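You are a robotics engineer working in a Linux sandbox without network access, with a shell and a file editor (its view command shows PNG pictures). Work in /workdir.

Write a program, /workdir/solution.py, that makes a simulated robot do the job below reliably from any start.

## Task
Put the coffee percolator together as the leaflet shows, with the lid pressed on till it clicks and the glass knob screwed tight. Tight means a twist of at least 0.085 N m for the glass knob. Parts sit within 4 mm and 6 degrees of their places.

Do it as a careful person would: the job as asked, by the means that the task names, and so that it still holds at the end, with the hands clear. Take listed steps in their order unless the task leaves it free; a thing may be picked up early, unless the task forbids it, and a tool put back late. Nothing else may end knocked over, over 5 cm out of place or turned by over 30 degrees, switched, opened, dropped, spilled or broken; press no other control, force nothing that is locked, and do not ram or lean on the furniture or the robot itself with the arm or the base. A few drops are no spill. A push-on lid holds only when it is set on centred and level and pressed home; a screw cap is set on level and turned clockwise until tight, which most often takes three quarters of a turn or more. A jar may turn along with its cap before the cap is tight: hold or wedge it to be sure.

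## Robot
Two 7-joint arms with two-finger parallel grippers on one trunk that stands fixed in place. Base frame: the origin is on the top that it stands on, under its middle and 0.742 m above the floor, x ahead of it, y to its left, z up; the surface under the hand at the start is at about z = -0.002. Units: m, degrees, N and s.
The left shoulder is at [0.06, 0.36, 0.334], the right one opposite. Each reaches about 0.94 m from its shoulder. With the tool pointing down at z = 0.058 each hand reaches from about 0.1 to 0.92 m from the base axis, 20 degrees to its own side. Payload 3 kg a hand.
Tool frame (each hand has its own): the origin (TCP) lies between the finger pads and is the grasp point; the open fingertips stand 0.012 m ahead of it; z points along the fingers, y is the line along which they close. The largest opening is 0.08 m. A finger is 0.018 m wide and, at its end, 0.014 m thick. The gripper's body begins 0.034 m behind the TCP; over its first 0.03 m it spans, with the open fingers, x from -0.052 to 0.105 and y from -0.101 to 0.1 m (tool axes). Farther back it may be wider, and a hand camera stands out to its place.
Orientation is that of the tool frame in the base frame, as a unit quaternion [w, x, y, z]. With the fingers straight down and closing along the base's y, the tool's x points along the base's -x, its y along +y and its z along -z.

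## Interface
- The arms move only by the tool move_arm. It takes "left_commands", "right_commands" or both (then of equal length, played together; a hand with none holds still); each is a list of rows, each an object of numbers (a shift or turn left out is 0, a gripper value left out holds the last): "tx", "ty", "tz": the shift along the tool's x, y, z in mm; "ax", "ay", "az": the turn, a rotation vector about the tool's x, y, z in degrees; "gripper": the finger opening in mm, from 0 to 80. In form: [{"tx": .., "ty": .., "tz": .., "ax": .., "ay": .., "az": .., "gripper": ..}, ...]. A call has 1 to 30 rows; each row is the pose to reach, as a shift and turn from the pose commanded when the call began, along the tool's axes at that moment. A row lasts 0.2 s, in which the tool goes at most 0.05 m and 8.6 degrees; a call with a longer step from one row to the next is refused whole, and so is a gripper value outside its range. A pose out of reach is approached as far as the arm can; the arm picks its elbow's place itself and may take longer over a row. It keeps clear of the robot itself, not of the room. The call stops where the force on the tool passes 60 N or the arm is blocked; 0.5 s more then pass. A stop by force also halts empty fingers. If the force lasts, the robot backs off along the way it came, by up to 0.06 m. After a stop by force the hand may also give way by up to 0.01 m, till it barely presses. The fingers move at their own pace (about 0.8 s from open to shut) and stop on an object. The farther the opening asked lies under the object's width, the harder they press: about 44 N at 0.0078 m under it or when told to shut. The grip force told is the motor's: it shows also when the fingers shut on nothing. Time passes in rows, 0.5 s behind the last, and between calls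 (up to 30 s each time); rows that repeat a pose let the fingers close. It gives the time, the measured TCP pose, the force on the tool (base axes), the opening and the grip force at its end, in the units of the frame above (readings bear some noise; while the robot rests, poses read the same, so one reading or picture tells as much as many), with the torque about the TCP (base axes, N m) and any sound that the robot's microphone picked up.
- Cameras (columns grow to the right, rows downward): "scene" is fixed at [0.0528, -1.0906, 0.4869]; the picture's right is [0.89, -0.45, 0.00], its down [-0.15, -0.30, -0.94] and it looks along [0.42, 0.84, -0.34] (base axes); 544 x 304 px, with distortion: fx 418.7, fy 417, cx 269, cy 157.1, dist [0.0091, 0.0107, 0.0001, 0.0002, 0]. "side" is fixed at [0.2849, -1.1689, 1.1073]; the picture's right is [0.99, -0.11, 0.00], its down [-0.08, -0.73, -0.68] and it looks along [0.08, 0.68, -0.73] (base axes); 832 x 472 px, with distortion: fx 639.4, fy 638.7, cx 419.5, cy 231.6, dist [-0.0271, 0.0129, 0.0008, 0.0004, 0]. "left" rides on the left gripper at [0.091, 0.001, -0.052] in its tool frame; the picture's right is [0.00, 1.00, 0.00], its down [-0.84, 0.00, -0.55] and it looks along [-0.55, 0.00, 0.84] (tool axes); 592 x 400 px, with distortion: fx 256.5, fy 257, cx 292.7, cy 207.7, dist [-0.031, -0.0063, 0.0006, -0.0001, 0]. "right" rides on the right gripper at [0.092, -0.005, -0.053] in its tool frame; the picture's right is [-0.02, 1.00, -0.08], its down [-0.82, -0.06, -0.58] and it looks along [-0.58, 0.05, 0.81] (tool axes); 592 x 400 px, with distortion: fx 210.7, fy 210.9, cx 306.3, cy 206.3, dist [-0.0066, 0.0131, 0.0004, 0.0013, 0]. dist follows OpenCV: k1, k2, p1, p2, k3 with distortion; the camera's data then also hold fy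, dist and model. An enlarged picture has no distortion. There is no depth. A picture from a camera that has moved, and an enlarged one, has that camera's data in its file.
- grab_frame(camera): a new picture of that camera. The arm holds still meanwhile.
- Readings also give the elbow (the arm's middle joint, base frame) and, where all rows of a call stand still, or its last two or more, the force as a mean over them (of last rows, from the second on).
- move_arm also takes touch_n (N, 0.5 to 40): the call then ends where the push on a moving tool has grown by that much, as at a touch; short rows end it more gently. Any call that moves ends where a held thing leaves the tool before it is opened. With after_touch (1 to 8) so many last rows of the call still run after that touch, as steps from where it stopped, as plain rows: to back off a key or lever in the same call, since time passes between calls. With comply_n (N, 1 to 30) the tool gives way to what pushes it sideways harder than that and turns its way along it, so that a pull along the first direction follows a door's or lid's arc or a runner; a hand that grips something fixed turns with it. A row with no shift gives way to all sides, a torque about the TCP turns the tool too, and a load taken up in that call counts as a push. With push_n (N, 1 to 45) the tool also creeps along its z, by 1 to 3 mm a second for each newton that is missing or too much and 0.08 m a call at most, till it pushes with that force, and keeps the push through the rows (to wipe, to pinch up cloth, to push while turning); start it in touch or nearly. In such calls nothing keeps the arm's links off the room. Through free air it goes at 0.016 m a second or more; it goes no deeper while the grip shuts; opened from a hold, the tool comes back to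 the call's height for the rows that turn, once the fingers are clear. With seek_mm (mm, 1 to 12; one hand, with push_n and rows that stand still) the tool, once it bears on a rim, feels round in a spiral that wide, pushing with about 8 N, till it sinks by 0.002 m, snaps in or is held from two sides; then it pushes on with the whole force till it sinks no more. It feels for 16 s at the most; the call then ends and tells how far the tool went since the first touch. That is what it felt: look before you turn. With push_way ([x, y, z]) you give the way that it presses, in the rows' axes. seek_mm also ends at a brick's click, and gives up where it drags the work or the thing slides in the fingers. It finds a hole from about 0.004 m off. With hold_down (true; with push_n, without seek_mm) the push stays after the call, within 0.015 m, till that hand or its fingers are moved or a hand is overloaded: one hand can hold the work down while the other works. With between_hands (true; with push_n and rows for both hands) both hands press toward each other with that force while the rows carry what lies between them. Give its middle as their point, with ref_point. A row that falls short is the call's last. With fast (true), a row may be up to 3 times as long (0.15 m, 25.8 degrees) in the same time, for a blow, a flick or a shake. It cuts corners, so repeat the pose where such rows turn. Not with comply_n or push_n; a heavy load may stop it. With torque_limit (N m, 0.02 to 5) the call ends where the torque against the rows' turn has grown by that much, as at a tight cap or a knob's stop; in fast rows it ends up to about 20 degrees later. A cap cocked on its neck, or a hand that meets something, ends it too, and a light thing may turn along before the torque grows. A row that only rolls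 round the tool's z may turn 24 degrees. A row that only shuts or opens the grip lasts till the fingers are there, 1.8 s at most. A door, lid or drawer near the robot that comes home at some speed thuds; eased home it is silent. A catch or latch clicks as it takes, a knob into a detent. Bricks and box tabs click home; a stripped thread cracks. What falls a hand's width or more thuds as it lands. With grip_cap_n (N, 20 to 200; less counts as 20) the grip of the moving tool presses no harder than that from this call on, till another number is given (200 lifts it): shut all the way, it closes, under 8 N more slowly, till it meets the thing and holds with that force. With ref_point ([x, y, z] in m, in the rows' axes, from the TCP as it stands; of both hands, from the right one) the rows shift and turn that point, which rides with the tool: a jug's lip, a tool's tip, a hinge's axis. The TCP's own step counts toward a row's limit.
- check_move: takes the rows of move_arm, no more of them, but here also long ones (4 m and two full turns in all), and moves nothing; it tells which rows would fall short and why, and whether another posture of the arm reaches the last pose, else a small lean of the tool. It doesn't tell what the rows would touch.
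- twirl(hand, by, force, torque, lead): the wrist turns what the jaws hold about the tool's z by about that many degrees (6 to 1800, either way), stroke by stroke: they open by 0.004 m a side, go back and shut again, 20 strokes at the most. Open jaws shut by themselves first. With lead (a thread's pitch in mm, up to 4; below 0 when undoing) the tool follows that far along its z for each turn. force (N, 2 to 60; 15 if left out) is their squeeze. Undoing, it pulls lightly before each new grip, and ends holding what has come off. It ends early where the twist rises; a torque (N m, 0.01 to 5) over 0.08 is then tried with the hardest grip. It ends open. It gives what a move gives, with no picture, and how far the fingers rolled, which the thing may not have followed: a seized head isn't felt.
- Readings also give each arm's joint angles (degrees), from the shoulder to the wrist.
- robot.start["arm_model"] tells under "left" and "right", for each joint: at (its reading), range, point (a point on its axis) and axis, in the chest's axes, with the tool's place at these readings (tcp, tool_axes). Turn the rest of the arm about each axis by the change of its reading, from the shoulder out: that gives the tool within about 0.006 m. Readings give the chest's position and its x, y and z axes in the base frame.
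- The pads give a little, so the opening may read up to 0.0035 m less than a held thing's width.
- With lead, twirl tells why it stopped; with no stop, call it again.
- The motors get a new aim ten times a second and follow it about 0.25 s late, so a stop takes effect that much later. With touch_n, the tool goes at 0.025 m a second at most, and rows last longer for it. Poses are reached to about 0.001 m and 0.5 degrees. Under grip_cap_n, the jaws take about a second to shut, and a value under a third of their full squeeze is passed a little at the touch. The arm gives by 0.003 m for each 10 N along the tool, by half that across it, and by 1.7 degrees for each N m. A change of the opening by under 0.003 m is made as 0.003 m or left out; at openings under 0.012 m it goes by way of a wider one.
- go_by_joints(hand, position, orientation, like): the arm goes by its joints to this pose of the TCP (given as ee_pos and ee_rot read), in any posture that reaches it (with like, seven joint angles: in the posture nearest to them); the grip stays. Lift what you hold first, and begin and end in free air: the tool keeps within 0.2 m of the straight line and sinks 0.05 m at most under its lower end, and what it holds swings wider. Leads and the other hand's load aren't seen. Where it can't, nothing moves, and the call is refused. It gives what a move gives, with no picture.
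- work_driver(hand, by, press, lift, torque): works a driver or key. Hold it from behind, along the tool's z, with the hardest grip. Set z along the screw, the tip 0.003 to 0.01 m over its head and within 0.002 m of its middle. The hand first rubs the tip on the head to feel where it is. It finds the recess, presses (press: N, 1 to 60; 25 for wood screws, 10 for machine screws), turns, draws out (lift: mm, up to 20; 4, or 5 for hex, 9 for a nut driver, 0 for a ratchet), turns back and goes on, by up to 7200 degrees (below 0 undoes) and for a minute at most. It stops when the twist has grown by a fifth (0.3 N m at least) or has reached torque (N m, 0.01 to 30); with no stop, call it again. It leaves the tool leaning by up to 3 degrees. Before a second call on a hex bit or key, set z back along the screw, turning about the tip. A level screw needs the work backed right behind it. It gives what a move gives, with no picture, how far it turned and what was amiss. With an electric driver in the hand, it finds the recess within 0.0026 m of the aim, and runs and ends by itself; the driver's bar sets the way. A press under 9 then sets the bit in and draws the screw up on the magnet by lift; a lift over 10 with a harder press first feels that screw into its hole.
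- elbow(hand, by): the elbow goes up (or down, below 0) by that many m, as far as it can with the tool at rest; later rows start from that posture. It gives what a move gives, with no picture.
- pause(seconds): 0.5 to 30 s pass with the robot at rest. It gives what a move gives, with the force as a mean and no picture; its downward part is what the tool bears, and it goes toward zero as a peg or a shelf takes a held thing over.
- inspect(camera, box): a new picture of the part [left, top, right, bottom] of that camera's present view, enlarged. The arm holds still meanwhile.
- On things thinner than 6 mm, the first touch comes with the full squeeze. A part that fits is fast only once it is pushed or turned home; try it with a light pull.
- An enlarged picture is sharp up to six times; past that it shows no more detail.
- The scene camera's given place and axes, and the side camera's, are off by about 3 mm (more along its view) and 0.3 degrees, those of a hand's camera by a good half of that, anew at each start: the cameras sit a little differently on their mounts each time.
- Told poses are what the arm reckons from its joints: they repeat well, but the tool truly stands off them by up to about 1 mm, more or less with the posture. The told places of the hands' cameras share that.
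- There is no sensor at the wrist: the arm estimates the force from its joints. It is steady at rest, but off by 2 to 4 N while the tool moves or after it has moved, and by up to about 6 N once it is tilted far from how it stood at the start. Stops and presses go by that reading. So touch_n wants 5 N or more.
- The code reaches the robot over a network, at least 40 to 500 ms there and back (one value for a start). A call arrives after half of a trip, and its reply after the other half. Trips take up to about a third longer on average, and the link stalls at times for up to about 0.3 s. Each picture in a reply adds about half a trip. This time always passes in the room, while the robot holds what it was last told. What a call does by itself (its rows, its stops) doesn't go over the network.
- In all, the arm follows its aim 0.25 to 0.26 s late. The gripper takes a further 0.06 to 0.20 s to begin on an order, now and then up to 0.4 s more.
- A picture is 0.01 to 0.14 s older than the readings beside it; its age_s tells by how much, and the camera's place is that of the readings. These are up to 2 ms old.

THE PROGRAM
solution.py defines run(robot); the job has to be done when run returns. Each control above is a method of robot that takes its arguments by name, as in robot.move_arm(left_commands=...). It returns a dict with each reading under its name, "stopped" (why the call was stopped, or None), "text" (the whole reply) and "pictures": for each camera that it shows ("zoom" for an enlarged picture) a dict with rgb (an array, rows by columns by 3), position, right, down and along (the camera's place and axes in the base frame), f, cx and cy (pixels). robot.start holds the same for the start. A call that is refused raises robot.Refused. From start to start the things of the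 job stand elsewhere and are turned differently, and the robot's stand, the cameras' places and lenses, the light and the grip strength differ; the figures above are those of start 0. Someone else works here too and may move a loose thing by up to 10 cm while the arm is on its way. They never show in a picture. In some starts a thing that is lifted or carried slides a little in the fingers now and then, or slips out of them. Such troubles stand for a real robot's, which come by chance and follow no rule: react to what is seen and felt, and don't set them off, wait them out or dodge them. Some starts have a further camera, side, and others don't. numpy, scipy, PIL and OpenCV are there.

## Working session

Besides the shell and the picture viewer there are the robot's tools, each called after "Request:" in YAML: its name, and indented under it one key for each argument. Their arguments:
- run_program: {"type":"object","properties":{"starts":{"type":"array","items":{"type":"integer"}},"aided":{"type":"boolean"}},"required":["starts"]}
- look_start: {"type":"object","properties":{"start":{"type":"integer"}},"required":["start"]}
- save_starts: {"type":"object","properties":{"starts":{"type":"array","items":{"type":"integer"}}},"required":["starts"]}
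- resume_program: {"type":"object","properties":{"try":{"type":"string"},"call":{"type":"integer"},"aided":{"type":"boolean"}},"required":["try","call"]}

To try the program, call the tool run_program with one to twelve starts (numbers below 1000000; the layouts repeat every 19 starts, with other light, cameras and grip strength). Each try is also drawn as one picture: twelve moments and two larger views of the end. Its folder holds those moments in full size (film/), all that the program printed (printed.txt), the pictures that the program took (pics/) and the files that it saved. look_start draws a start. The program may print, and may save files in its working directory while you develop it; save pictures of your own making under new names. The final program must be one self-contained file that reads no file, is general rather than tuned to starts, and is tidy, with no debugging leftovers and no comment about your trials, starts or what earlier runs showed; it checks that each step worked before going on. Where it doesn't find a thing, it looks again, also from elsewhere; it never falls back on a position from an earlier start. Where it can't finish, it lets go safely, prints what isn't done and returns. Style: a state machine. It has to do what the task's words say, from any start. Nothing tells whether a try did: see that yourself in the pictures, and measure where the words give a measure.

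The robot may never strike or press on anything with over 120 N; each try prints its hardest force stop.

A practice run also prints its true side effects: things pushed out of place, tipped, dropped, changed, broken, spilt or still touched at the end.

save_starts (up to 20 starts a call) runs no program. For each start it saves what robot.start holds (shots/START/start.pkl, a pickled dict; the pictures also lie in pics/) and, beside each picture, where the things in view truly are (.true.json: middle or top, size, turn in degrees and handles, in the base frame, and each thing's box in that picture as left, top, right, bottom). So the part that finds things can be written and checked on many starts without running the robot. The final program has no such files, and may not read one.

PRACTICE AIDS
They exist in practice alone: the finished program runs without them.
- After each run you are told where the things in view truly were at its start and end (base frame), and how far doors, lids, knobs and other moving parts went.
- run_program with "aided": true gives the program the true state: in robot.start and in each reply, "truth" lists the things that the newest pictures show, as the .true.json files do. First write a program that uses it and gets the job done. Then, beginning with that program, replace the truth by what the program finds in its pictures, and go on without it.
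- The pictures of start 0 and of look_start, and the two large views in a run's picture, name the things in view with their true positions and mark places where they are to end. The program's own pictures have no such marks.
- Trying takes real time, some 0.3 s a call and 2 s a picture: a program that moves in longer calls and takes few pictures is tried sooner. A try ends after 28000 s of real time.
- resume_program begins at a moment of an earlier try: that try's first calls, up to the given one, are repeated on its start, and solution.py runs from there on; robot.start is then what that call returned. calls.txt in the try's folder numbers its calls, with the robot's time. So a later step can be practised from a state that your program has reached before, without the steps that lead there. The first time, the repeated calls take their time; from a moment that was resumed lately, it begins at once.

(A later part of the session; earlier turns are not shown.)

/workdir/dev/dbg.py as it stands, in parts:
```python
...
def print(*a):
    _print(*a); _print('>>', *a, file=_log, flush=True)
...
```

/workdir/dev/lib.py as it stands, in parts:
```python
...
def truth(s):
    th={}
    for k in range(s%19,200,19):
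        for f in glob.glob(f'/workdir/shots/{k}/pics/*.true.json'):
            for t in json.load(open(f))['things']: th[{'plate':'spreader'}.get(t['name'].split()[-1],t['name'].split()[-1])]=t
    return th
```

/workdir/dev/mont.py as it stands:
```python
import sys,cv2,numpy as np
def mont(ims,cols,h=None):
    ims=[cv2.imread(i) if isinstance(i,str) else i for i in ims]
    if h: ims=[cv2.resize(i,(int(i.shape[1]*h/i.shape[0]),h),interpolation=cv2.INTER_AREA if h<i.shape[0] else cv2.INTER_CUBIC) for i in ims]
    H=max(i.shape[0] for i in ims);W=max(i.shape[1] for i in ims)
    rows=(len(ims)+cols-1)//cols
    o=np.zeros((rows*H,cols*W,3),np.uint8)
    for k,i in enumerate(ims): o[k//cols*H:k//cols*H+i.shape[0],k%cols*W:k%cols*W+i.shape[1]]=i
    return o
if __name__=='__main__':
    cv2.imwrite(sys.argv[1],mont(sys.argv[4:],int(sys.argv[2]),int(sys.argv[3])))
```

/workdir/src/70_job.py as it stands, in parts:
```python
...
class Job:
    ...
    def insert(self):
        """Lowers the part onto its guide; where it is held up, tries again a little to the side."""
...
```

```bash
cd /workdir && cat src/30_view* && cat build.sh rs.sh sm.sh lf.sh lg.sh dev/m_job.py dev/x_drop.py dev/pl.py dev/lib.py dev/sub.py
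```

```text
# ---------------------------------------------------------------- pictures

EDGE_DIRECTIONS = 12


def camera_pose(picture):
    axes = np.column_stack([picture['right'], picture['down'], picture['along']])
    return pose(Rotation.from_matrix(axes).as_matrix(), picture['position'])


def ramp(value, zero, one):
    return np.clip((value - zero) / (one - zero), 0, 1)


class View:
    """A picture from a hand's camera, with its geometry."""

    def __init__(self, picture, hand, tool):
        self.rgb = picture['rgb']
        self.height, self.width = self.rgb.shape[:2]
        self.f, self.centre = picture['f'], np.array([picture['cx'], picture['cy']])
        self.tool = tool
        self.gripper = Body(gripper_shape(hand.opening), tool)
        self.T = tool @ hand.mount
        self.eye = self.T[:3, 3]
        self.smaller = {}

    def project(self, points):
        local = (np.asarray(points, float) - self.eye) @ self.T[:3, :3]
        return self.f * local[..., :2] / np.maximum(local[..., 2:], 1e-3) + self.centre

    def pixel_size(self, points):
        return np.maximum((np.asarray(points) - self.eye) @ self.T[:3, 2], 1e-3) / self.f

    def onto_plane(self, pixels, point, normal=UP):
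        """Where the rays of these pixels meet a plane."""
        rays = (np.asarray(pixels) - self.centre) / self.f @ self.T[:3, :2].T + self.T[:3, 2]
        return self.eye + rays * ((point - self.eye) @ normal / (rays @ normal))[..., None]

    def frames(self, pixels, border=3):
        return ((pixels > border) & (pixels < (self.width - border - 1, self.height - border - 1))).all(-1)

    def shows(self, points, others=()):
        points = np.atleast_2d(points)
        shown = self.frames(self.project(points))
        for body in (self.gripper, *others):
            shown &= ~body.hides(points, self.eye)
        return shown

    @cached_property
    def smooth(self):
        return cv2.GaussianBlur(self.rgb.astype(np.float32), (0, 0), 0.9)

    @cached_property
    def colours(self):
        """Maps of how well each pixel fits each colour, judged against the table's reddish top."""
        r, g, b = np.moveaxis(np.log(self.smooth + 6), -1, 0)
        green, blue = g - r, b - g
        reddish = (green < -0.14) & (blue > -0.75)
        if reddish.mean() < 0.03:
            reddish = green < np.percentile(green, 10) + 0.01
        r0, g0, green0, blue0 = (np.median(channel[reddish]) for channel in (r, g, green, blue))
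        green0 = min(green0, -0.16)
        unred = ramp(green, 0.75 * green0, 0.45 * green0)
        teal = ramp(green, 0.1, 0.2)
        yellow = (green - green0) - (blue - blue0)
        brass = ramp(yellow, 0.25, 0.55) * ramp(blue, -0.35, -0.6) * ramp(green, -0.7, -0.5)
        brass = np.maximum(brass, ramp(g, 5.1, 5.3) * ramp(blue, -0.2, -0.3) * ramp(green, -0.2, -0.12))
        black = np.maximum(ramp(r - r0, -0.6, -0.95), unred * ramp(r - r0, -0.05, -0.35)) * (1 - teal) * (1 - brass)
        pale = unred * (1 - teal) * (1 - brass) * ramp(g - g0, 0.0, 0.25)
        wood = ramp(g - g0, 0.12, 0.3) * ramp(blue, -0.14, -0.24)
        table = (1 - unred) * (1 - wood * ramp(green - green0, 0.05, 0.12)) * (1 - black)
        table *= ramp(np.hypot(green - green0, blue - blue0), 0.3, 0.15)
        return dict(any=unred, brass=brass, wood=wood, black=black, pale=pale, table=table)

    def patches(self, colour, radius):
        """The middles of patches of a colour that are about so many pixels in radius, plainest first."""
        factor = int(np.clip(radius / 3, 1, 8))
        small, sigma = self.reduced(colour, factor), 0.6 * radius / factor
        plain = cv2.GaussianBlur(small, (0, 0), sigma) - 0.9 * cv2.GaussianBlur(small, (0, 0), 2 * sigma)
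        peaks = (plain > 0.13) & (plain == cv2.dilate(plain, np.ones((2 * int(1.5 * sigma) + 3,) * 2)))
        return (np.argwhere(peaks)[np.argsort(-plain[peaks]), ::-1] + 0.5) * factor - 0.5

    def fill_coil(self, near):
        """Paints the spring's coils over with one colour, so that only its outline is left."""
        gap = int(np.clip(3 * MM / self.pixel_size(near), 3, 31)) | 1
        brass = cv2.morphologyEx((self.colours['brass'] > 0.3).astype(np.uint8), cv2.MORPH_OPEN, np.ones((3, 3)))
        count, labels, stats, middles = cv2.connectedComponentsWithStats(
            cv2.morphologyEx(brass, cv2.MORPH_CLOSE, np.ones((gap, gap))))
        areas = stats[:, cv2.CC_STAT_AREA] * (self.pixel_size(near) / MM) ** 2
        coils = [label for label in range(1, count) if 60 < areas[label] < 600]
        if coils:
            coil = min(coils, key=lambda label: norm(middles[label] - self.project(near)))
            rgb = self.rgb.copy()
            cv2.fillConvexPoly(rgb, cv2.convexHull(np.argwhere(labels == coil)[:, ::-1]), (255, 235, 0))
            self.rgb, self.smaller = rgb, {}
            del self.smooth, self.colours

    def reduced(self, name, factor):
        """A colour map, or the maps of edges by direction, at a coarser grain."""
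        if (name, factor) not in self.smaller:
            source = self.smooth if name == 'edges' else self.colours[name].astype(np.float32)
            source = source[:self.height // factor * factor, :self.width // factor * factor]
            small = cv2.resize(source, None, fx=1 / factor, fy=1 / factor, interpolation=cv2.INTER_AREA)
            self.smaller[name, factor] = edge_maps(small) if name == 'edges' else small
        return self.smaller[name, factor]

    def edges_of(self, body, others=()):
        """The body's edges that show: points in its own frame, their pixels and their normals."""
        edges = body.edges(self.eye)
        points = body.place(edges[:, :3])
        pixels = self.project(points)
        tangents = self.project(body.place(edges[:, :3] + 0.1 * MM * edges[:, 3:])) - pixels
        shown = np.linalg.norm(tangents, axis=1) * self.pixel_size(points) > 0.015 * MM
        shown &= self.frames(pixels) if body.shape is self.gripper.shape else self.shows(points, (body, *others))
        return edges[shown, :3], pixels[shown], unit(tangents[shown, ::-1] * (1, -1))

    def nearest_edges(self, pixels, normals, reach):
        """For each point, how far along its normal the picture has an edge, and how plain that is."""
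        steps = np.arange(-np.ceil(reach) - 1, np.ceil(reach) + 1.1, 0.5)
        lines = pixels[:, None] + steps[:, None] * normals[:, None]
        sideways = (normals[:, ::-1] * (1.5, -1.5))[:, None]
        profile = sum(cv2.remap(self.smooth, (lines + k * sideways).astype(np.float32), None, cv2.INTER_CUBIC,
                                borderMode=cv2.BORDER_REPLICATE) for k in (-1, 0, 1)) / 3
        slope = np.linalg.norm(profile[:, 2:] - profile[:, :-2], axis=-1)
        before, here, after = slope[:, :-2], slope[:, 1:-1], slope[:, 2:]
        plain = ramp(here, 3, 10) * here / (here + 12)
        merit = plain * (here >= before) * (here > after) * np.exp(-(steps[2:-2] / reach) ** 2)
        best = np.arange(len(pixels)), merit.argmax(1)
        between = (after[best] - before[best]) / np.maximum(4 * here[best] - 2 * before[best] - 2 * after[best], 1e-6)
        return steps[2:-2][best[1]] + 0.5 * np.clip(between, -1, 1), plain[best] * (merit[best] > 0)

    def cover(self, body, factor, ring=3):
        """Samples of the coarse pixels that the body covers, and of those around it."""
        hulls = [(self.project(body.place(solid.corners)) + 0.5) / factor - 0.5 for solid in body.shape.solids]
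        hulls = [np.clip(hull, -300, 900) for hull in hulls]
        low = np.floor(np.vstack(hulls).min(0)) - ring - 3
        mask = np.zeros((np.vstack(hulls).max(0) - low + ring + 4).astype(int)[::-1], np.uint8)
        for hull in hulls:
            cv2.fillConvexPoly(mask, cv2.convexHull(np.round(hull - low).astype(np.int32)), 1)
        away = cv2.distanceTransform(1 - mask, cv2.DIST_L2, 3)
        samples = [np.argwhere(region)[:, ::-1] + low for region in (mask > 0, (away > 1.5) & (away < ring + 1.5))]
        return [pixels[np.linspace(0, len(pixels) - 1, 70).astype(int)] for pixels in samples]


def edge_maps(image):
    """For each direction, how near each pixel is to an edge that runs across that direction."""
    gx, gy = (cv2.Sobel(image, cv2.CV_32F, *order) / 8 for order in ((1, 0), (0, 1)))
    xx, xy, yy = (gx * gx).sum(-1), (gx * gy).sum(-1), (gy * gy).sum(-1)
    power = np.sqrt(xx + yy) + 1e-3
    plain = ramp(power, 3, 12) * (power / cv2.dilate(power, np.ones((3, 3)))) ** 2
    maps = []
    for a in np.arange(EDGE_DIRECTIONS) * np.pi / EDGE_DIRECTIONS:
        c, s = float(np.cos(a)), float(np.sin(a))
        sharp = plain * ((xx * c * c + 2 * xy * c * s + yy * s * s) / power ** 2) ** 4
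        maps.append(0.35 * sharp + 0.65 * cv2.GaussianBlur(cv2.dilate(sharp, np.ones((3, 3))), (0, 0), 0.7))
    return np.stack(maps)


def shifted_mean(maps, layers, pixels, reach):
    """The mean of a map over some pixels, for every shift of them up to the reach."""
    total = np.zeros((2 * reach + 1, 2 * reach + 1))
    height, width = maps.shape[1:]
    for layer, (x, y) in zip(layers, np.round(pixels).astype(int) - reach):
        x0, y0, x1, y1 = max(x, 0), max(y, 0), min(x + 2 * reach + 1, width), min(y + 2 * reach + 1, height)
        if x0 < x1 and y0 < y1:
            total[y0 - y:y1 - y, x0 - x:x1 - x] += maps[layer, y0:y1, x0:x1]
    return total / max(len(pixels), 1)


def match(view, body, reach, grain=1.0 * MM, others=(), normal=UP, by_colour=True):
    """Slides the body in a plane to where edges and colour agree best: (score up to 1, body)."""
    middle = body.middle()
    factor = int(np.clip(round(grain / view.pixel_size(middle)), 1, 8))
    _, pixels, normals = view.edges_of(body, others)
    if len(pixels) < 12:
        return 0.0, body
    span = int(np.ceil(reach / (factor * view.pixel_size(middle))))
    layers = np.round(np.arctan2(normals[:, 1], normals[:, 0]) / np.pi * EDGE_DIRECTIONS).astype(int) % EDGE_DIRECTIONS
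    score = shifted_mean(view.reduced('edges', factor), layers, (pixels + 0.5) / factor - 0.5, span)
    if by_colour and body.shape.colour:
        colour = view.reduced(body.shape.colour, factor)[None]
        inside, around = (shifted_mean(colour, [0] * len(at), at, span) for at in view.cover(body, factor))
        score = score * (0.25 + 0.75 * np.clip(np.minimum(inside / body.shape.share, 1) - 0.7 * around, 0, 1))
    row, column = np.unravel_index(score.argmax(), score.shape)
    moved = view.onto_plane(view.project(middle) + factor * (np.array([column, row]) - span), middle, normal)
    return float(score.max()), body.moved(moved - middle)


def fit(views, body, play, expected=None, others=(), about=None, reach=1.5):
    """Fits the body's edges to the pictures: (share of its edges that agree, body).

    play tells how far it may be from the expected pose: three shifts (mm) and three turns (degrees)
    along the axes of the pose `about`, and a change of size (percent). Edges are sought up to reach (mm).
    """
    expected = expected or body
    about = pose(p=expected.T[:3, 3]) if about is None else about
    play = np.array(play, float) * [MM, MM, MM, 1, 1, 1, 0.01]
    free = np.flatnonzero(play)

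    def varied(x):
        change = pose(Rotation.from_rotvec(x[3:6], degrees=True).as_matrix(), x[:3])
        return Body(body.shape, about @ change @ inverse(about) @ expected.T, expected.size * (1 + x[6]))

    change = inverse(about) @ body.T @ inverse(expected.T) @ about
    x = np.r_[change[:3, 3], Rotation.from_matrix(change[:3, :3]).as_rotvec(degrees=True), body.size / expected.size - 1]
    agreeing = 0.0
    for reach in np.geomspace(reach, 0.5, 7 + int(reach)):
        body = varied(x)
        nudged = [varied(x + 0.01 * play * (np.arange(7) == i)) for i in free]
        stiffness, pull, agree = np.eye(len(free)), -x[free] / play[free], []
        for view in views:
            points, pixels, normals = view.edges_of(body, others)
            if len(points) < 8:
                continue
            grain = view.pixel_size(body.place(points))
            span = max(reach * MM / np.median(grain), 2.0)
            offset, plain = view.nearest_edges(pixels, normals, span)
            slopes = np.column_stack([((view.project(b.place(points)) - pixels) * normals).sum(1) for b in nudged]) / 0.01
            weight = plain / (1 + (offset / (0.65 * span)) ** 2) ** 2
            weight = weight * min(1, 30 / len(points)) / (0.3 ** 2 + (0.12 * MM / grain) ** 2)
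            stiffness += slopes.T @ (slopes * weight[:, None])
            pull += slopes.T @ (offset * weight)
            agree += list((plain > 0.15) & (np.abs(offset) < np.maximum(0.45 * MM / grain, 1.3)))
        x[free] += np.linalg.solve(stiffness, pull) * play[free]
        agreeing = float(np.mean(agree)) if agree else 0.0
    return agreeing, varied(x)


#!/bin/bash
# build.sh [dev main]: concatenates the sources
cd /workdir
if [ -n "$1" ]; then cat src/*.py dev/dbg.py "$@" > solution.py; else cat src/*.py > solution.py; fi
python3 -m py_compile solution.py && wc -l solution.py
#!/bin/bash
# rs.sh RUN STATE_PART [nth] [extra main]: builds a program that resumes there
d=$(ls -d /workdir/runs/$(printf %03d ${1%_*})_$( [[ $1 == *_* ]] && echo start${1#*_} || echo '*') | head -1)
f=$(ls $d/s*_$2.pk | sed -n "${3:-1}p"); echo $f
cd /workdir; echo "RESUME='$(base64 -w0 $f)'" > /tmp/resume.py; ./build.sh dev/m_job.py /tmp/resume.py $4
#!/bin/bash
# sm.sh RUN: per start, lowest agreements and the troubles
for d in /workdir/runs/$(printf %03d $1)_*; do echo "## ${d##*/} $(tail -1 $d/log.txt)"; python3 - $d/log.txt <<'PY'
import sys,re
L=open(sys.argv[1]).read().split('\n')
best={}
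for l in L:
    m=re.match(r'\s+fit (\w+) (\w+) (v\d+) ag ([\d.]+)',l)
    if m: best[m[1],m[2],m[3]]=float(m[4])
print(' low:','; '.join('%s %s %s %.2f'%(*k,v) for k,v in best.items() if v<0.78)[:420])
print(' h:',' '.join(l.split()[1][:3]+l.split()[2] for l in L if l.startswith('   height'))[:300])
print(' tw:',' '.join('%s:%s'%tuple(l.split()[1:3]) for l in L if l.startswith('   screw'))[-200:])
PY
done
#!/bin/bash
# lf.sh RUN FROM-PATTERN [N]: the log without plain moves
d=$(ls -d /workdir/runs/$(printf %03d ${1%_*})_$( [[ $1 == *_* ]] && echo start${1#*_} || echo '*') | head -1)
sed -n "/$2/,\$p" $d/log.txt | grep -E '^ |^>>|heard|REFUSED' | head -${3:-40} | sed "s/ q \[[^]]*\]//; s/, /,/g; s/the force on the tool changed by as much as was asked; the commanded pose now lies on the row's line,as far along as the tool got/TOUCH/; s/  */ /g; s/\[ /[/g; s/ \]/]/g; s/array//; s/tilt 0.0 //; s/^ fit//" | cut -c1-${W:-150}
#!/bin/bash
# lg.sh RUN FROM-PATTERN [N]
d=$(ls -d /workdir/runs/$(printf %03d ${1%_*})_$( [[ $1 == *_* ]] && echo start${1#*_} || echo '*') | head -1)
grep -v ' paus ' $d/log.txt | sed -n "/$2/,\$p" | head -${3:-40} | sed "s/ q \[[^]]*\]//; s/, /,/g; s/the force on the tool changed by as much as was asked; the commanded pose now lies on the row's line,as far along as the tool got/TOUCH/; s/  */ /g" | cut -c1-${W:-400}
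_SH = dict(SHAPES, closed=CLOSED_POT)
def _sname(b): return next(n for n, s in _SH.items() if s is b.shape)
import sys as _sys
_fit = fit
def _draw(v, b, others, tag):
    im = v.rgb[:, :, ::-1].copy()
    P, px, n = v.edges_of(b, others)
    if len(P):
        g = v.pixel_size(b.place(P)); off, pl = v.nearest_edges(px, n, max(2, 0.5 * MM / np.median(g)))
        ok = (pl > 0.15) & (np.abs(off) < np.maximum(0.45 * MM / g, 1.3))
        for p, k in zip(px, ok): cv2.circle(im, tuple(np.round(p * 8).astype(int)), 12, (0, 255, 0) if k else (0, 0, 255), -1, cv2.LINE_AA, 3)
    cv2.putText(im, '%d %s' % (v.n, tag), (4, 20), 0, 0.7, (0, 255, 255), 2)
    cv2.imwrite('f%03d.jpg' % v.n, im)
_bestfit = {}
def fit(views, body, play, expected=None, others=(), *a, **k):
    ag, b = _fit(views, body, play, expected, others, *a, **k)
    who = _sys._getframe(1).f_code.co_qualname.split('.<')[0].split('.')[-1]
    if who not in ('confirm', 'calibrate') and views:
        name = _sname(b)
        if ag >= _bestfit.get((views[-1].n, name), 0):
            _bestfit[views[-1].n, name] = ag
            e = expected or body
            dlog('   fit', who, name, 'v%d' % views[-1].n, 'ag %.2f' % ag, 'at', (b.T[:3, 3] * 1000).round(1), 'd', ((b.T[:3, 3] - e.T[:3, 3]) * 1000).round(1), 'tilt %.1f' % angle_between(b.T[:3, 2], e.T[:3, 2]), 'yaw %.1f' % bearing(b.T[:3, 0]), 's %.3f' % b.size)
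            _draw(views[-1], b, others, '%s %s %.2f' % (who, name, ag))
    return ag, b
_search = Room.search
def _search2(self, name, views, stances, *a, **k):
    t = _time.process_time(); sc, b = _search(self, name, views, stances, *a, **k)
    dlog('   search', name, 'v%d..%d' % (views[0].n, views[-1].n), len(stances), 'score %.2f' % sc, b and ((b.middle() * 1000).round(), 'tilt %.0f yaw %.0f' % (angle_between(b.T[:3, 2], UP), bearing(b.T[:3, 0] + b.T[:3, 2]))), 'cpu %.0f' % (_time.process_time() - t))
    return sc, b
Room.search = _search2
_height = Job.height
def _height2(self):
    h = _height(self); dlog('   height', self.due, '%.1f' % h); return h
Job.height = _height2
_stroke = Job.stroke; _turned = [0]
def _stroke2(self, angle, force):
    r, t = _stroke(self, angle, force); _turned[0] += r; dlog('   screw', round(_turned[0]), round(t, 2), round(force, 1), round(self.hand.T[2, 3] / MM, 1)); return r, t
Job.stroke = _stroke2
def _true(robot, name):
    t = next((t for k, t in robot.truth.items() if k.split()[-1] == {'spreader': 'plate'}.get(name, name)), None)
    return t and (t['centre'], t['yaw'], t['tilt'])
_locate = Eyes.locate
def _locate2(self, name, spot):
    b = _locate(self, name, spot); dlog('   locate', name, b and ((b.middle() * 1000).round(), round(angle_between(b.T[:3, 2], UP))), 'true', _true(self.hands[0].robot, name)); return b
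Eyes.locate = _locate2
_seated = Eyes.see_seated
def _seated2(self, hand, name):
    b = _seated(self, hand, name); dlog('   seated', name, b, 'true', _true(hand.robot, name)); return b
Eyes.see_seated = _seated2
def _enc(x):
    if isinstance(x, Body): return ('B', _sname(x), x.T, x.size)
    if isinstance(x, Hand): return ('H', x.side)
    if isinstance(x, Grasp): return ('G', tuple(x))
    if isinstance(x, Pick): return ('P', [_enc(v) for v in x])
    if isinstance(x, Counter): return ('V', x)
    if isinstance(x, dict): return ('D', {k: _enc(v) for k, v in x.items()})
    if isinstance(x, list): return ('L', [_enc(v) for v in x if not isinstance(v, View)])
    return ('V', x)
def _dec(x, job):
    k = x[0]
    if k == 'B': return Body(_SH[x[1]], x[2], x[3])
    if k == 'H': return job.hands[x[1] == 'right']
    if k == 'G': return Grasp(*x[1])
    if k == 'P': return Pick(*[_dec(v, job) for v in x[1]])
    if k == 'D': return {a: _dec(v, job) for a, v in x[1].items()}
    if k == 'L': return [_dec(v, job) for v in x[1]]
    return x[1]
def _snap(job, robot, state):
    st = {k: v for k, v in robot.start.items() if k not in ('pictures', 'truth', 'text')}
    st['pictures'] = {s: dict(robot.start['pictures'][s], rgb=np.zeros(robot.start['pictures'][s]['rgb'].shape[:2] + (0,))) for s in ('left', 'right')}
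    pick = lambda o, no: {k: _enc(v) for k, v in vars(o).items() if k not in no and not callable(v)}
    d = dict(start=st, state=state, n=_n[0], k=robot.k, job=pick(job, ('room', 'hands', 'planner', 'eyes')), room=pick(job.room, ()), hands=[pick(h, ('robot', 'room', 'chain', 'lens', 'resting_balls')) for h in job.hands])
    d['room']['bare'] = ('V', job.room.bare.round(1))
    import zlib
    open('s%03d_%s_%s.pk' % (robot.k, state, job.due), 'wb').write(zlib.compress(_pk.dumps(d)))
def run(robot):
    import functools, zlib, base64
    robot = _Rob(robot)
    d = _pk.loads(zlib.decompress(base64.b64decode(RESUME))) if 'RESUME' in globals() else None
    if d: robot.start = d['start']; robot.k = d['k']; _n[0] = d['n']
    job = Job(robot)
    def wrapped(name, f):
        @functools.wraps(f)
        def g():
            if _sys._getframe(1).f_code.co_name == 'run':
                dlog('==', name, job.due, 'call', robot.k)
                _snap(job, robot, name)
            return f()
        return g
    for name, f in list(vars(Job).items()):
        if callable(f) and hasattr(f, '__code__') and f.__code__.co_argcount == 1 and name != 'run': setattr(job, name, wrapped(name, getattr(job, name)))
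    if d:
        for o, vs in [(job, d['job']), (job.room, d['room']), *zip(job.hands, d['hands'])]:
            for k, v in vs.items(): setattr(o, k, _dec(v, job))
        job.begin = wrapped(d['state'], getattr(job, d['state']))
    try:
        (experiment(job, robot) if 'experiment' in globals() else job.run())
    finally:
        dlog('seated', len(job.room.seated), 'cpu %.0f' % _time.process_time())
_dropped = set()
_carry = Job.carry
def carry(self):
    name, hand = self.pick.name, self.hand
    if name in DROPS and name not in _dropped:
        _dropped.add(name)
        rng = np.random.default_rng(int(abs(hand.T[0, 3]) * 1e6))
        placing = cheapest(self.planner.placings(hand, name, self.pick.grasp))
        a = hand.aim
        to = (hand.chain.tool(placing[1])[:3, 3] - a[:3, 3]) if placing else np.array([0.05, 0, 0.1])
        up = rng.uniform(0.0, 0.09)
        hand.move(shifted(a, up * UP))
        d = unit(level(to)) * min(norm(level(to)), rng.uniform(0.04, 0.13)) + 0.05 * UP
        rows = hand.rows_to(shifted(hand.aim, d), [1 / 3, 2 / 3, 1])
        rows[0]['gripper'] = hand.opening * 1000 + 8
        hand.held = None; hand.play(rows); hand.aim = hand.T
        dlog('   DROP', name, (hand.T[:3, 3] * 1000).round(), (d * 1000).round())
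        hand.set_fingers(0)
        raise Trouble('test drop')
    return _carry(self)
Job.carry = carry
from lib import *
class Rob:
    Refused=Exception
    def check_move(s,**k): return dict(text='',stopped=None)
    def __init__(s,n): s.start=pickle.load(open(f'/workdir/shots/{n}/start.pkl','rb'))
def world(st):
    T=truth(st); room=Room(); room.unseen_height=0
    p=T['pot']; room.size=s=p['size'][2]/0.14; room.table=p['centre'][2]-p['size'][2]/2
    for n,t in T.items():
        R=turn('z',t['yaw']); c=np.array(t['centre'])
        if n=='leaflet':
            room.things[n]=Body(SHAPES[n],pose(turn('ZY',(t['yaw']+90,29)),(*(c-0.096*R[:,1])[:2],room.table)))
        elif n in SHAPES: room.things[n]=room.resting(n,t['yaw']).moved(level(c+R[:,0]*{'pot':0.0155,'handle':0.0157}.get(n,0)*s))
    r=Rob(st); L,R=Hand(r,'left',room),Hand(r,'right',room); L.other=R; R.other=L
    return room,Planner(room,[L,R])
def tag(k): return '%s%s%.1f p%.0f'%(k.name[:3]+' ',k.hand.side[0],k.cost,np.degrees(np.arcsin(-k.grasp.T[2,0])))+(' x%.0f'%(k.grasp.T[0,3]*1000) if k.name=='handle' else '') if k else 'NONE'
def plan(P,n):
    k=P.direct(n)
    if k: return tag(k)
    k=P.by_the_table(n)
    if k: return 'TABLE '+tag(k)
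    k=P.making_room(n)
    return n+' ROOM '+tag(k)+(' %.3f'%norm(k.shift) if k else '')
if __name__=='__main__':
  for st in map(int,sys.argv[1:]):
    room,P=world(st); out=[]; t0=time.process_time()
    for n in PARTS:
        if n in room.things: out.append(plan(P,n))
        room.seated.append(n); room.put('pot',room.pot)
    print(st,'|'.join(out),'t%.0f'%(time.process_time()-t0),flush=True)
import glob,pickle,sys,json,time,re
sys.path.insert(0,'/workdir/dev')
from mont import mont
exec(compile(''.join(open(f).read() for f in sorted(glob.glob('/workdir/src/*.py'))),'/workdir/solution.py','exec'))
np.set_printoptions(precision=4,suppress=True,linewidth=200)
def rundir(n):
    a=str(n).split('_'); return sorted(glob.glob(f'/workdir/runs/{int(a[0]):03d}_'+('start'+a[1] if len(a)>1 else '*')))[0]
class _H: pass
def loadv(run,n):
    d=pickle.load(open(f'{rundir(run)}/v{n:03d}.pkl','rb'))
    h=_H(); h.opening=d['opening']; h.mount=inverse(d['tool'])@d['T']; h.side=d['side']
    v=View(dict(rgb=cv2.imdecode(d['png'],1)[:,:,::-1].copy(),f=d['f'],cx=d['centre'][0],cy=d['centre'][1]),h,d['tool']); v.side=d['side']; v.told=d['told']; v.n=n
    return v
def bgr(v): return v.rgb[:,:,::-1].copy()
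if __name__=='__main__':
    cv2.imwrite('/workdir/pics/a.png',mont([bgr(loadv(sys.argv[1],int(n))) for n in sys.argv[4:]],int(sys.argv[2]),int(sys.argv[3])))
def draw(v,bodies,others=(),im=None):
    im=bgr(v) if im is None else im
    for b in bodies:
        P,px,n=v.edges_of(b,[o for o in others if o is not b])
        if not len(P): continue
        g=v.pixel_size(b.place(P)); off,pl=v.nearest_edges(px,n,max(2,0.5*MM/np.median(g)))
        ok=(pl>0.15)&(np.abs(off)<np.maximum(0.45*MM/g,1.3))
        for p,k in zip(px,ok): cv2.circle(im,tuple(np.round(p*8).astype(int)),12,(0,255,0) if k else (0,0,255),-1,cv2.LINE_AA,3)
    return im
def remount(v,m):
    v.T=v.tool@m; v.eye=v.T[:3,3]; return v
def truth(s):
    th={}
    for k in range(s%19,200,19):
        for f in glob.glob(f'/workdir/shots/{k}/pics/*.true.json'):
            for t in json.load(open(f))['things']: th[{'plate':'spreader'}.get(t['name'].split()[-1],t['name'].split()[-1])]=t
    return th
def sub(f,a,b):
    import glob
    f=glob.glob('/workdir/src/%s*.py'%f)[0] if not '/' in f else f
    s=open(f).read(); assert s.count(a)==1,(f,a,s.count(a)); open(f,'w').write(s.replace(a,b))
```

```bash
cd /workdir && cat dev/dbg.py && cat dev/x_chk.py && python3 - <<'E'
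import sys; sys.path.insert(0,'dev')
from lib import *
for s in range(19):
    T=truth(s); print(s, ' '.join('%s(%d,%d,%d)'%(n[:3],t['centre'][0]*1000,t['centre'][1]*1000,t['yaw']) for n,t in T.items() if n in ('pot','handle','knob','lid')))
E
```

```text
# ---- development hooks (not part of the final program)
import pickle as _pk, time as _time, os as _os
np.set_printoptions(precision=4, suppress=True, linewidth=200)
_n = [0]
_log = open('log.txt', 'w')
_print = print
def print(*a):
    _print(*a); _print('>>', *a, file=_log, flush=True)
def dlog(*a):
    _print(*a, file=_log, flush=True)
_look = Hand.look_at
def _look_at(self, *a, **k):
    v = _look(self, *a, **k)
    _n[0] += 1
    v.n = _n[0]
    _pk.dump(dict(png=cv2.imencode('.png', v.rgb[:, :, ::-1])[1], f=v.f, centre=v.centre, tool=v.tool, T=v.T, opening=self.opening, side=self.side, told=self.told_mount, things={n: (b.T, b.size) for n, b in self.room.things.items()}, table=self.room.table), open('v%03d.pkl' % _n[0], 'wb'))

    return v
Hand.look_at = _look_at
class _Rob:
    def __init__(s, r): s.r = r; s.start = r.start; s.Refused = r.Refused; s.k = 0; s.truth = {t['name']: t for t in r.start.get('truth') or []}
    def __getattr__(s, name):
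        def f(**kw):
            s.k += 1
            side = kw.get('hand') or kw.get('camera') or ('left' if 'left_commands' in kw else 'right')
            try:
                o = getattr(s.r, name)(**kw)
            except s.Refused as e:
                dlog(s.k, name, side, 'REFUSED', e); raise
            for t in o.get('truth') or []: s.truth[t['name']] = t
            if name == 'inspect': return o
            if name == 'check_move':
                dlog(s.k, 'check', side, 'no clear' not in o['text']); return o
            extra = [l for l in o['text'].split('\n') if not l.startswith(('left_', 'right_', 'chest', 't:')) and 'joints allow' not in l]
            opts = {k: v for k, v in kw.items() if k not in ('hand', 'position', 'orientation', 'like', 'left_commands', 'right_commands')}
            if side + '_ee_pos' in o:
                dq = (' dq%.1f' % np.abs(np.array(o[side + '_joint angles']) - kw['like']).max()) if 'like' in kw else ''
                dlog(s.k, name[:4], side[0], 't', o['t'], o[side + '_ee_pos'], 'F', o[side + '_ft_force'], 'Mz', o[side + '_wrist_torque'][2], 'op', o[side + '_opening'], o[side + '_gripper_force'], 'q', [int(x) for x in o[side + '_joint angles']], dq, opts or '', extra or '')
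            else:
                dlog(s.k, name, side, extra)
            return o
        return f
def experiment(job, robot):
    import re
    L, R = job.hands; L.rest(); out = []
    job.room.things = {}
    rng = np.random.default_rng(1)
    for hand in (L, R):
      hand.other.rest(); hand.set_fingers(0.03)
      for k in range(7):
        T = pose(tool_axes(rng.uniform(-180, 180), rng.uniform(-40, 40)), (0.38, rng.uniform(-0.25, 0.05), rng.uniform(0.08, 0.3)))
        c, q = hand.best_posture([T], 0.03)
        if q is None or c > 4: continue
        try: hand.travel(q)
        except Trouble: continue
        for j in range(9):
            goal = pose(hand.aim[:3, :3], (rng.uniform(0.05, 0.15), rng.uniform(-0.45, 0.05), rng.uniform(0.03, 0.35)))
            t = robot.r.check_move(**{hand.side + '_commands': hand.rows_to(goal, np.linspace(0, 1, 31)[1:])})['text']
            m = re.search(r'\(rows? (\d+)[^:]*: ([^;]*); short by ([\d.]+)', t)
            if m: out.append((hand.side, hand.joints, hand.other.joints, hand.aim, goal, int(m[1]), m[2], float(m[3]), t))
    _pk.dump(out, open('chk.pkl', 'wb'))
0 pot(261,-94,-31) han(498,-338,-63) lid(466,-77,147) kno(327,-282,-140)
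1 pot(304,217,-178) han(351,93,-43) lid(312,536,129) kno(467,166,-70)
2 pot(314,-36,-152) han(390,-257,-4) lid(194,288,-93) kno(266,126,48)
3 pot(279,-68,-102) han(503,-96,-2) lid(433,-263,-116) kno(303,-207,77)
4 pot(271,24,16) han(379,-92,-37) lid(306,-430,-15)
5 pot(361,-23,-75) han(221,-204,71) lid(234,201,95) kno(472,39,93)
6 pot(325,-142,-158) han(132,-449,79) lid(382,-330,112) kno(354,-58,137)
7 pot(289,-149,124) han(485,-330,-134) lid(463,-137,22) kno(253,-384,43)
8 pot(245,-109,-87) han(355,-226,81) lid(352,-342,93) kno(212,-445,-104)
9 pot(373,-79,111) han(231,-79,-163) lid(404,-281,96)
10 pot(288,-98,71) han(281,-217,6) lid(288,-332,-2) kno(389,-469,34)
11 pot(268,-226,-69) han(363,-209,73) lid(442,-47,110) kno(364,-359,-86)
12 pot(272,99,-165) han(101,-30,-71) lid(465,-76,-101) kno(197,-73,29)
13 pot(335,34,-98) han(168,-283,140) lid(413,-126,8) kno(273,-176,173)
14 pot(548,-80,69) han(218,-448,-15) lid(441,120,156) kno(538,-303,-165)
15 pot(223,-31,-119) han(342,-250,154) lid(473,-315,-75) kno(410,-153,-138)
16 pot(440,-87,96) han(323,-160,49) lid(416,-289,87) kno(377,69,58)
17 pot(435,47,-98) han(225,0,121) lid(471,-136,78) kno(567,-54,-162)
18 pot(381,-81,84) han(220,-125,60) lid(395,207,-125) kno(407,-216,-81)
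```

```bash
cd /workdir && W=260 ./lg.sh 30 "== carry" 200 | tail -n +30 | head -60
```

```text
 fit take handle v101 ag 0.98 at [273.5 -0.1 0.2] d [-2. -0.5 6.1] tilt 0.3 yaw -180.0 s 0.984
464 move l t 687.4 [0.385,0.0001,0.0479] F [-1.0,0.6,-0.4] Mz 0.42 op 0.0332 0.0 
465 move l t 689.4 [0.3619,-0.0001,0.0256] F [-1.0,1.2,-2.2] Mz 0.3 op 0.0332 0.1 {'touch_n': 9} 
 fit take handle v102 ag 0.85 at [274.2 -0.1 1.1] d [0.7 0. 0.9] tilt 0.0 yaw -180.0 s 0.981
 fit take handle v102 ag 0.91 at [275.6 -0.1 2.9] d [ 0.8 -0. 0. ] tilt 0.0 yaw -179.9 s 0.972
467 move l t 690.8 [0.3621,-0.0002,0.027] F [-1.8,1.0,-1.9] Mz 0.19 op 0.0332 0.0 {'touch_n': 9} 
468 move l t 692.7 [0.3622,-0.0,0.0268] F [-2.2,1.0,-1.9] Mz 0.28 op 0.0173 25.6 {'grip_cap_n': 30} 
469 move l t 694.4 [0.3622,0.0003,0.0975] F [-1.2,1.9,-3.7] Mz 0.29 op 0.0173 25.4 
== carry handle call 469
470 go_b l t 695.8 [0.3622,-0.0001,0.2602] F [-2.7,1.1,-2.8] Mz 0.2 op 0.0173 25.5 dq0.5 
471 go_by_joints left REFUSED it found no way there; nothing moved
472 move l t 697.3 [0.3403,-0.0549,0.2357] F [-1.2,1.5,-1.2] Mz 0.17 op 0.0173 25.9 
473 move l t 698.8 [0.3008,-0.1286,0.2383] F [-0.6,-0.8,-2.4] Mz -0.1 op 0.0173 25.9 
474 move l t 700.4 [0.2257,-0.2052,0.259] F [-0.2,0.8,-2.2] Mz -0.07 op 0.0173 25.6 ['left hand out of reach,approached as far as the arm can: row 5 (row 5: the arm would meet the other arm; short by 0.007 m and 1.0 degrees)']
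475 move l t 701.3 [0.2248,-0.2058,0.2591] F [0.4,0.5,-2.9] Mz -0.08 op 0.0173 25.8 ['left hand out of reach,approached as far as the arm can: row 1 (row 1: the arm would meet the other arm; short by 0.006 m and 1.0 degrees)']
>> handle: the left hand did not arrive: out of reach
== recover handle call 475
476 move l t 702.1 [0.2249,-0.2058,0.2591] F [0.4,0.6,-2.9] Mz -0.1 op 0.0173 26.1 ['left hand out of reach,approached as far as the arm can: row 1 (row 1: the arm would meet the other arm; short by 0.01 m and 0.0 degrees)']
477 move l t 702.9 [0.2249,-0.2058,0.2591] F [0.4,0.5,-2.9] Mz -0.08 op 0.0173 26.1 ['left hand out of reach,approached as far as the arm can: row 1 (row 1: the arm would meet the other arm; short by 0.008 m and 0.0 degrees)']
>> handle: the left hand did not arrive: out of reach
== recover handle call 477
478 move l t 703.7 [0.2249,-0.2058,0.2591] F [0.5,0.6,-2.9] Mz -0.1 op 0.0173 26.3 ['left hand out of reach,approached as far as the arm can: row 1 (row 1: the arm would meet the other arm; short by 0.01 m and 0.0 degrees)']
479 move l t 704.6 [0.2249,-0.2058,0.2591] F [0.4,0.6,-2.9] Mz -0.1 op 0.0173 25.6 ['left hand out of reach,approached as far as the arm can: row 1 (row 1: the arm would meet the other arm; short by 0.01 m and 0.0 degrees)']
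>> handle: the left hand did not arrive: out of reach
== recover handle call 479
480 move l t 705.5 [0.2249,-0.2058,0.2591] F [0.4,0.6,-2.9] Mz -0.08 op 0.0173 26.2 ['left hand out of reach,approached as far as the arm can: row 1 (row 1: the arm would meet the other arm; short by 0.01 m and 0.0 degrees)']
481 move l t 706.3 [0.2249,-0.2058,0.2591] F [0.5,0.6,-2.9] Mz -0.08 op 0.0173 26.0 ['left hand out of reach,approached as far as the arm can: row 1 (row 1: the arm would meet the other arm; short by 0.01 m and 0.0 degrees)']
>> handle: the left hand did not arrive: out of reach
== recover handle call 481
482 move l t 707.1 [0.2249,-0.2058,0.2591] F [0.5,0.6,-3.0] Mz -0.07 op 0.0173 25.5 ['left hand out of reach,approached as far as the arm can: row 1 (row 1: the arm would meet the other arm; short by 0.01 m and 0.0 degrees)']
483 move l t 708.0 [0.2249,-0.2058,0.2591] F [0.4,0.6,-2.9] Mz -0.11 op 0.0173 26.0 ['left hand out of reach,approached as far as the arm can: row 1 (row 1: the arm would meet the other arm; short by 0.01 m and 0.0 degrees)']
>> handle: the left hand did not arrive: out of reach
== recover handle call 483
484 move l t 708.8 [0.2249,-0.2058,0.2591] F [0.4,0.5,-2.9] Mz -0.09 op 0.0173 25.7 ['left hand out of reach,approached as far as the arm can: row 1 (row 1: the arm would meet the other arm; short by 0.01 m and 0.0 degrees)']
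485 move l t 709.7 [0.2249,-0.2058,0.2591] F [0.4,0.6,-3.0] Mz -0.07 op 0.0173 25.5 ['left hand out of reach,approached as far as the arm can: row 1 (row 1: the arm would meet the other arm; short by 0.01 m and 0.0 degrees)']
>> handle: the left hand did not arrive: out of reach
== recover handle call 485
486 move l t 710.5 [0.2249,-0.2058,0.2591] F [0.4,0.6,-3.0] Mz -0.1 op 0.0173 25.2 ['left hand out of reach,approached as far as the arm can: row 1 (row 1: the arm would meet the other arm; short by 0.01 m and 0.0 degrees)']
487 move l t 711.4 [0.2249,-0.2058,0.2591] F [0.5,0.6,-2.9] Mz -0.1 op 0.0173 25.9 ['left hand out of reach,approached as far as the arm can: row 1 (row 1: the arm would meet the other arm; short by 0.01 m and 0.0 degrees)']
>> handle: the left hand did not arrive: out of reach
== recover handle call 487
488 move l t 712.3 [0.2249,-0.2058,0.2591] F [0.5,0.6,-2.9] Mz -0.1 op 0.0173 25.2 ['left hand out of reach,approached as far as the arm can: row 1 (row 1: the arm would meet the other arm; short by 0.01 m and 0.0 degrees)']
489 move l t 713.1 [0.2249,-0.2058,0.2591] F [0.4,0.5,-2.9] Mz -0.07 op 0.0173 25.8 ['left hand out of reach,approached as far as the arm can: row 1 (row 1: the arm would meet the other arm; short by 0.01 m and 0.0 degrees)']
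>> handle: the left hand did not arrive: out of reach
== recover handle call 489
490 move l t 714.0 [0.2249,-0.2058,0.2591] F [0.5,0.6,-3.0] Mz -0.09 op 0.0173 25.1 ['left hand out of reach,approached as far as the arm can: row 1 (row 1: the arm would meet the other arm; short by 0.01 m and 0.0 degrees)']
491 move l t 714.9 [0.2249,-0.2058,0.2591] F [0.5,0.5,-2.9] Mz -0.07 op 0.0173 25.9 ['left hand out of reach,approached as far as the arm can: row 1 (row 1: the arm would meet the other arm; short by 0.01 m and 0.0 degrees)']
>> handle: the left hand did not arrive: out of reach
== recover handle call 491
492 move l t 715.7 [0.2249,-0.2058,0.2591] F [0.5,0.5,-2.9] Mz -0.07 op 0.0173 25.5 ['left hand out of reach,approached as far as the arm can: row 1 (row 1: the arm would meet the other arm; short by 0.01 m and 0.0 degrees)']
493 move l t 716.5 [0.2249,-0.2058,0.2591] F [0.5,0.5,-3.0] Mz -0.06 op 0.0173 25.6 ['left hand out of reach,approached as far as the arm can: row 1 (row 1: the arm would meet the other arm; short by 0.01 m and 0.0 degrees)']
>> handle: the left hand did not arrive: out of reach
== recover handle call 493
494 move l t 717.4 [0.2249,-0.2058,0.2591] F [0.5,0.5,-2.9] Mz -0.07 op 0.0173 26.1 ['left hand out of reach,approached as far as the arm can: row 1 (row 1: the arm would meet the other arm; short by 0.01 m and 0.0 degrees)']
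495 move l t 718.2 [0.2249,-0.2058,0.2591] F [0.5,0.6,-2.9] Mz -0.07 op 0.0173 25.9 ['left hand out of reach,approached as far as the arm can: row 1 (row 1: the arm would meet the other arm; short by 0.01 m and 0.0 degrees)']
>> handle: the left hand did not arrive: out of reach
== recover handle call 495
496 move l t 719.1 [0.2249,-0.2058,0.2591] F [0.5,0.5,-2.8] Mz -0.07 op 0.0173 25.9 ['left hand out of reach,approached as far as the arm can: row 1 (row 1: the arm would meet the other arm; short by 0.01 m and 0.0 degrees)']
497 move l t 719.9 [0.2249,-0.2058,0.2591] F [0.5,0.5,-2.9] Mz -0.07 op 0.0173 25.8 ['left hand out of reach,approached as far as the arm can: row 1 (row 1: the arm would meet the other arm; short by 0.01 m and 0.0 degrees)']
>> handle: the left hand did not arrive: out of reach
```

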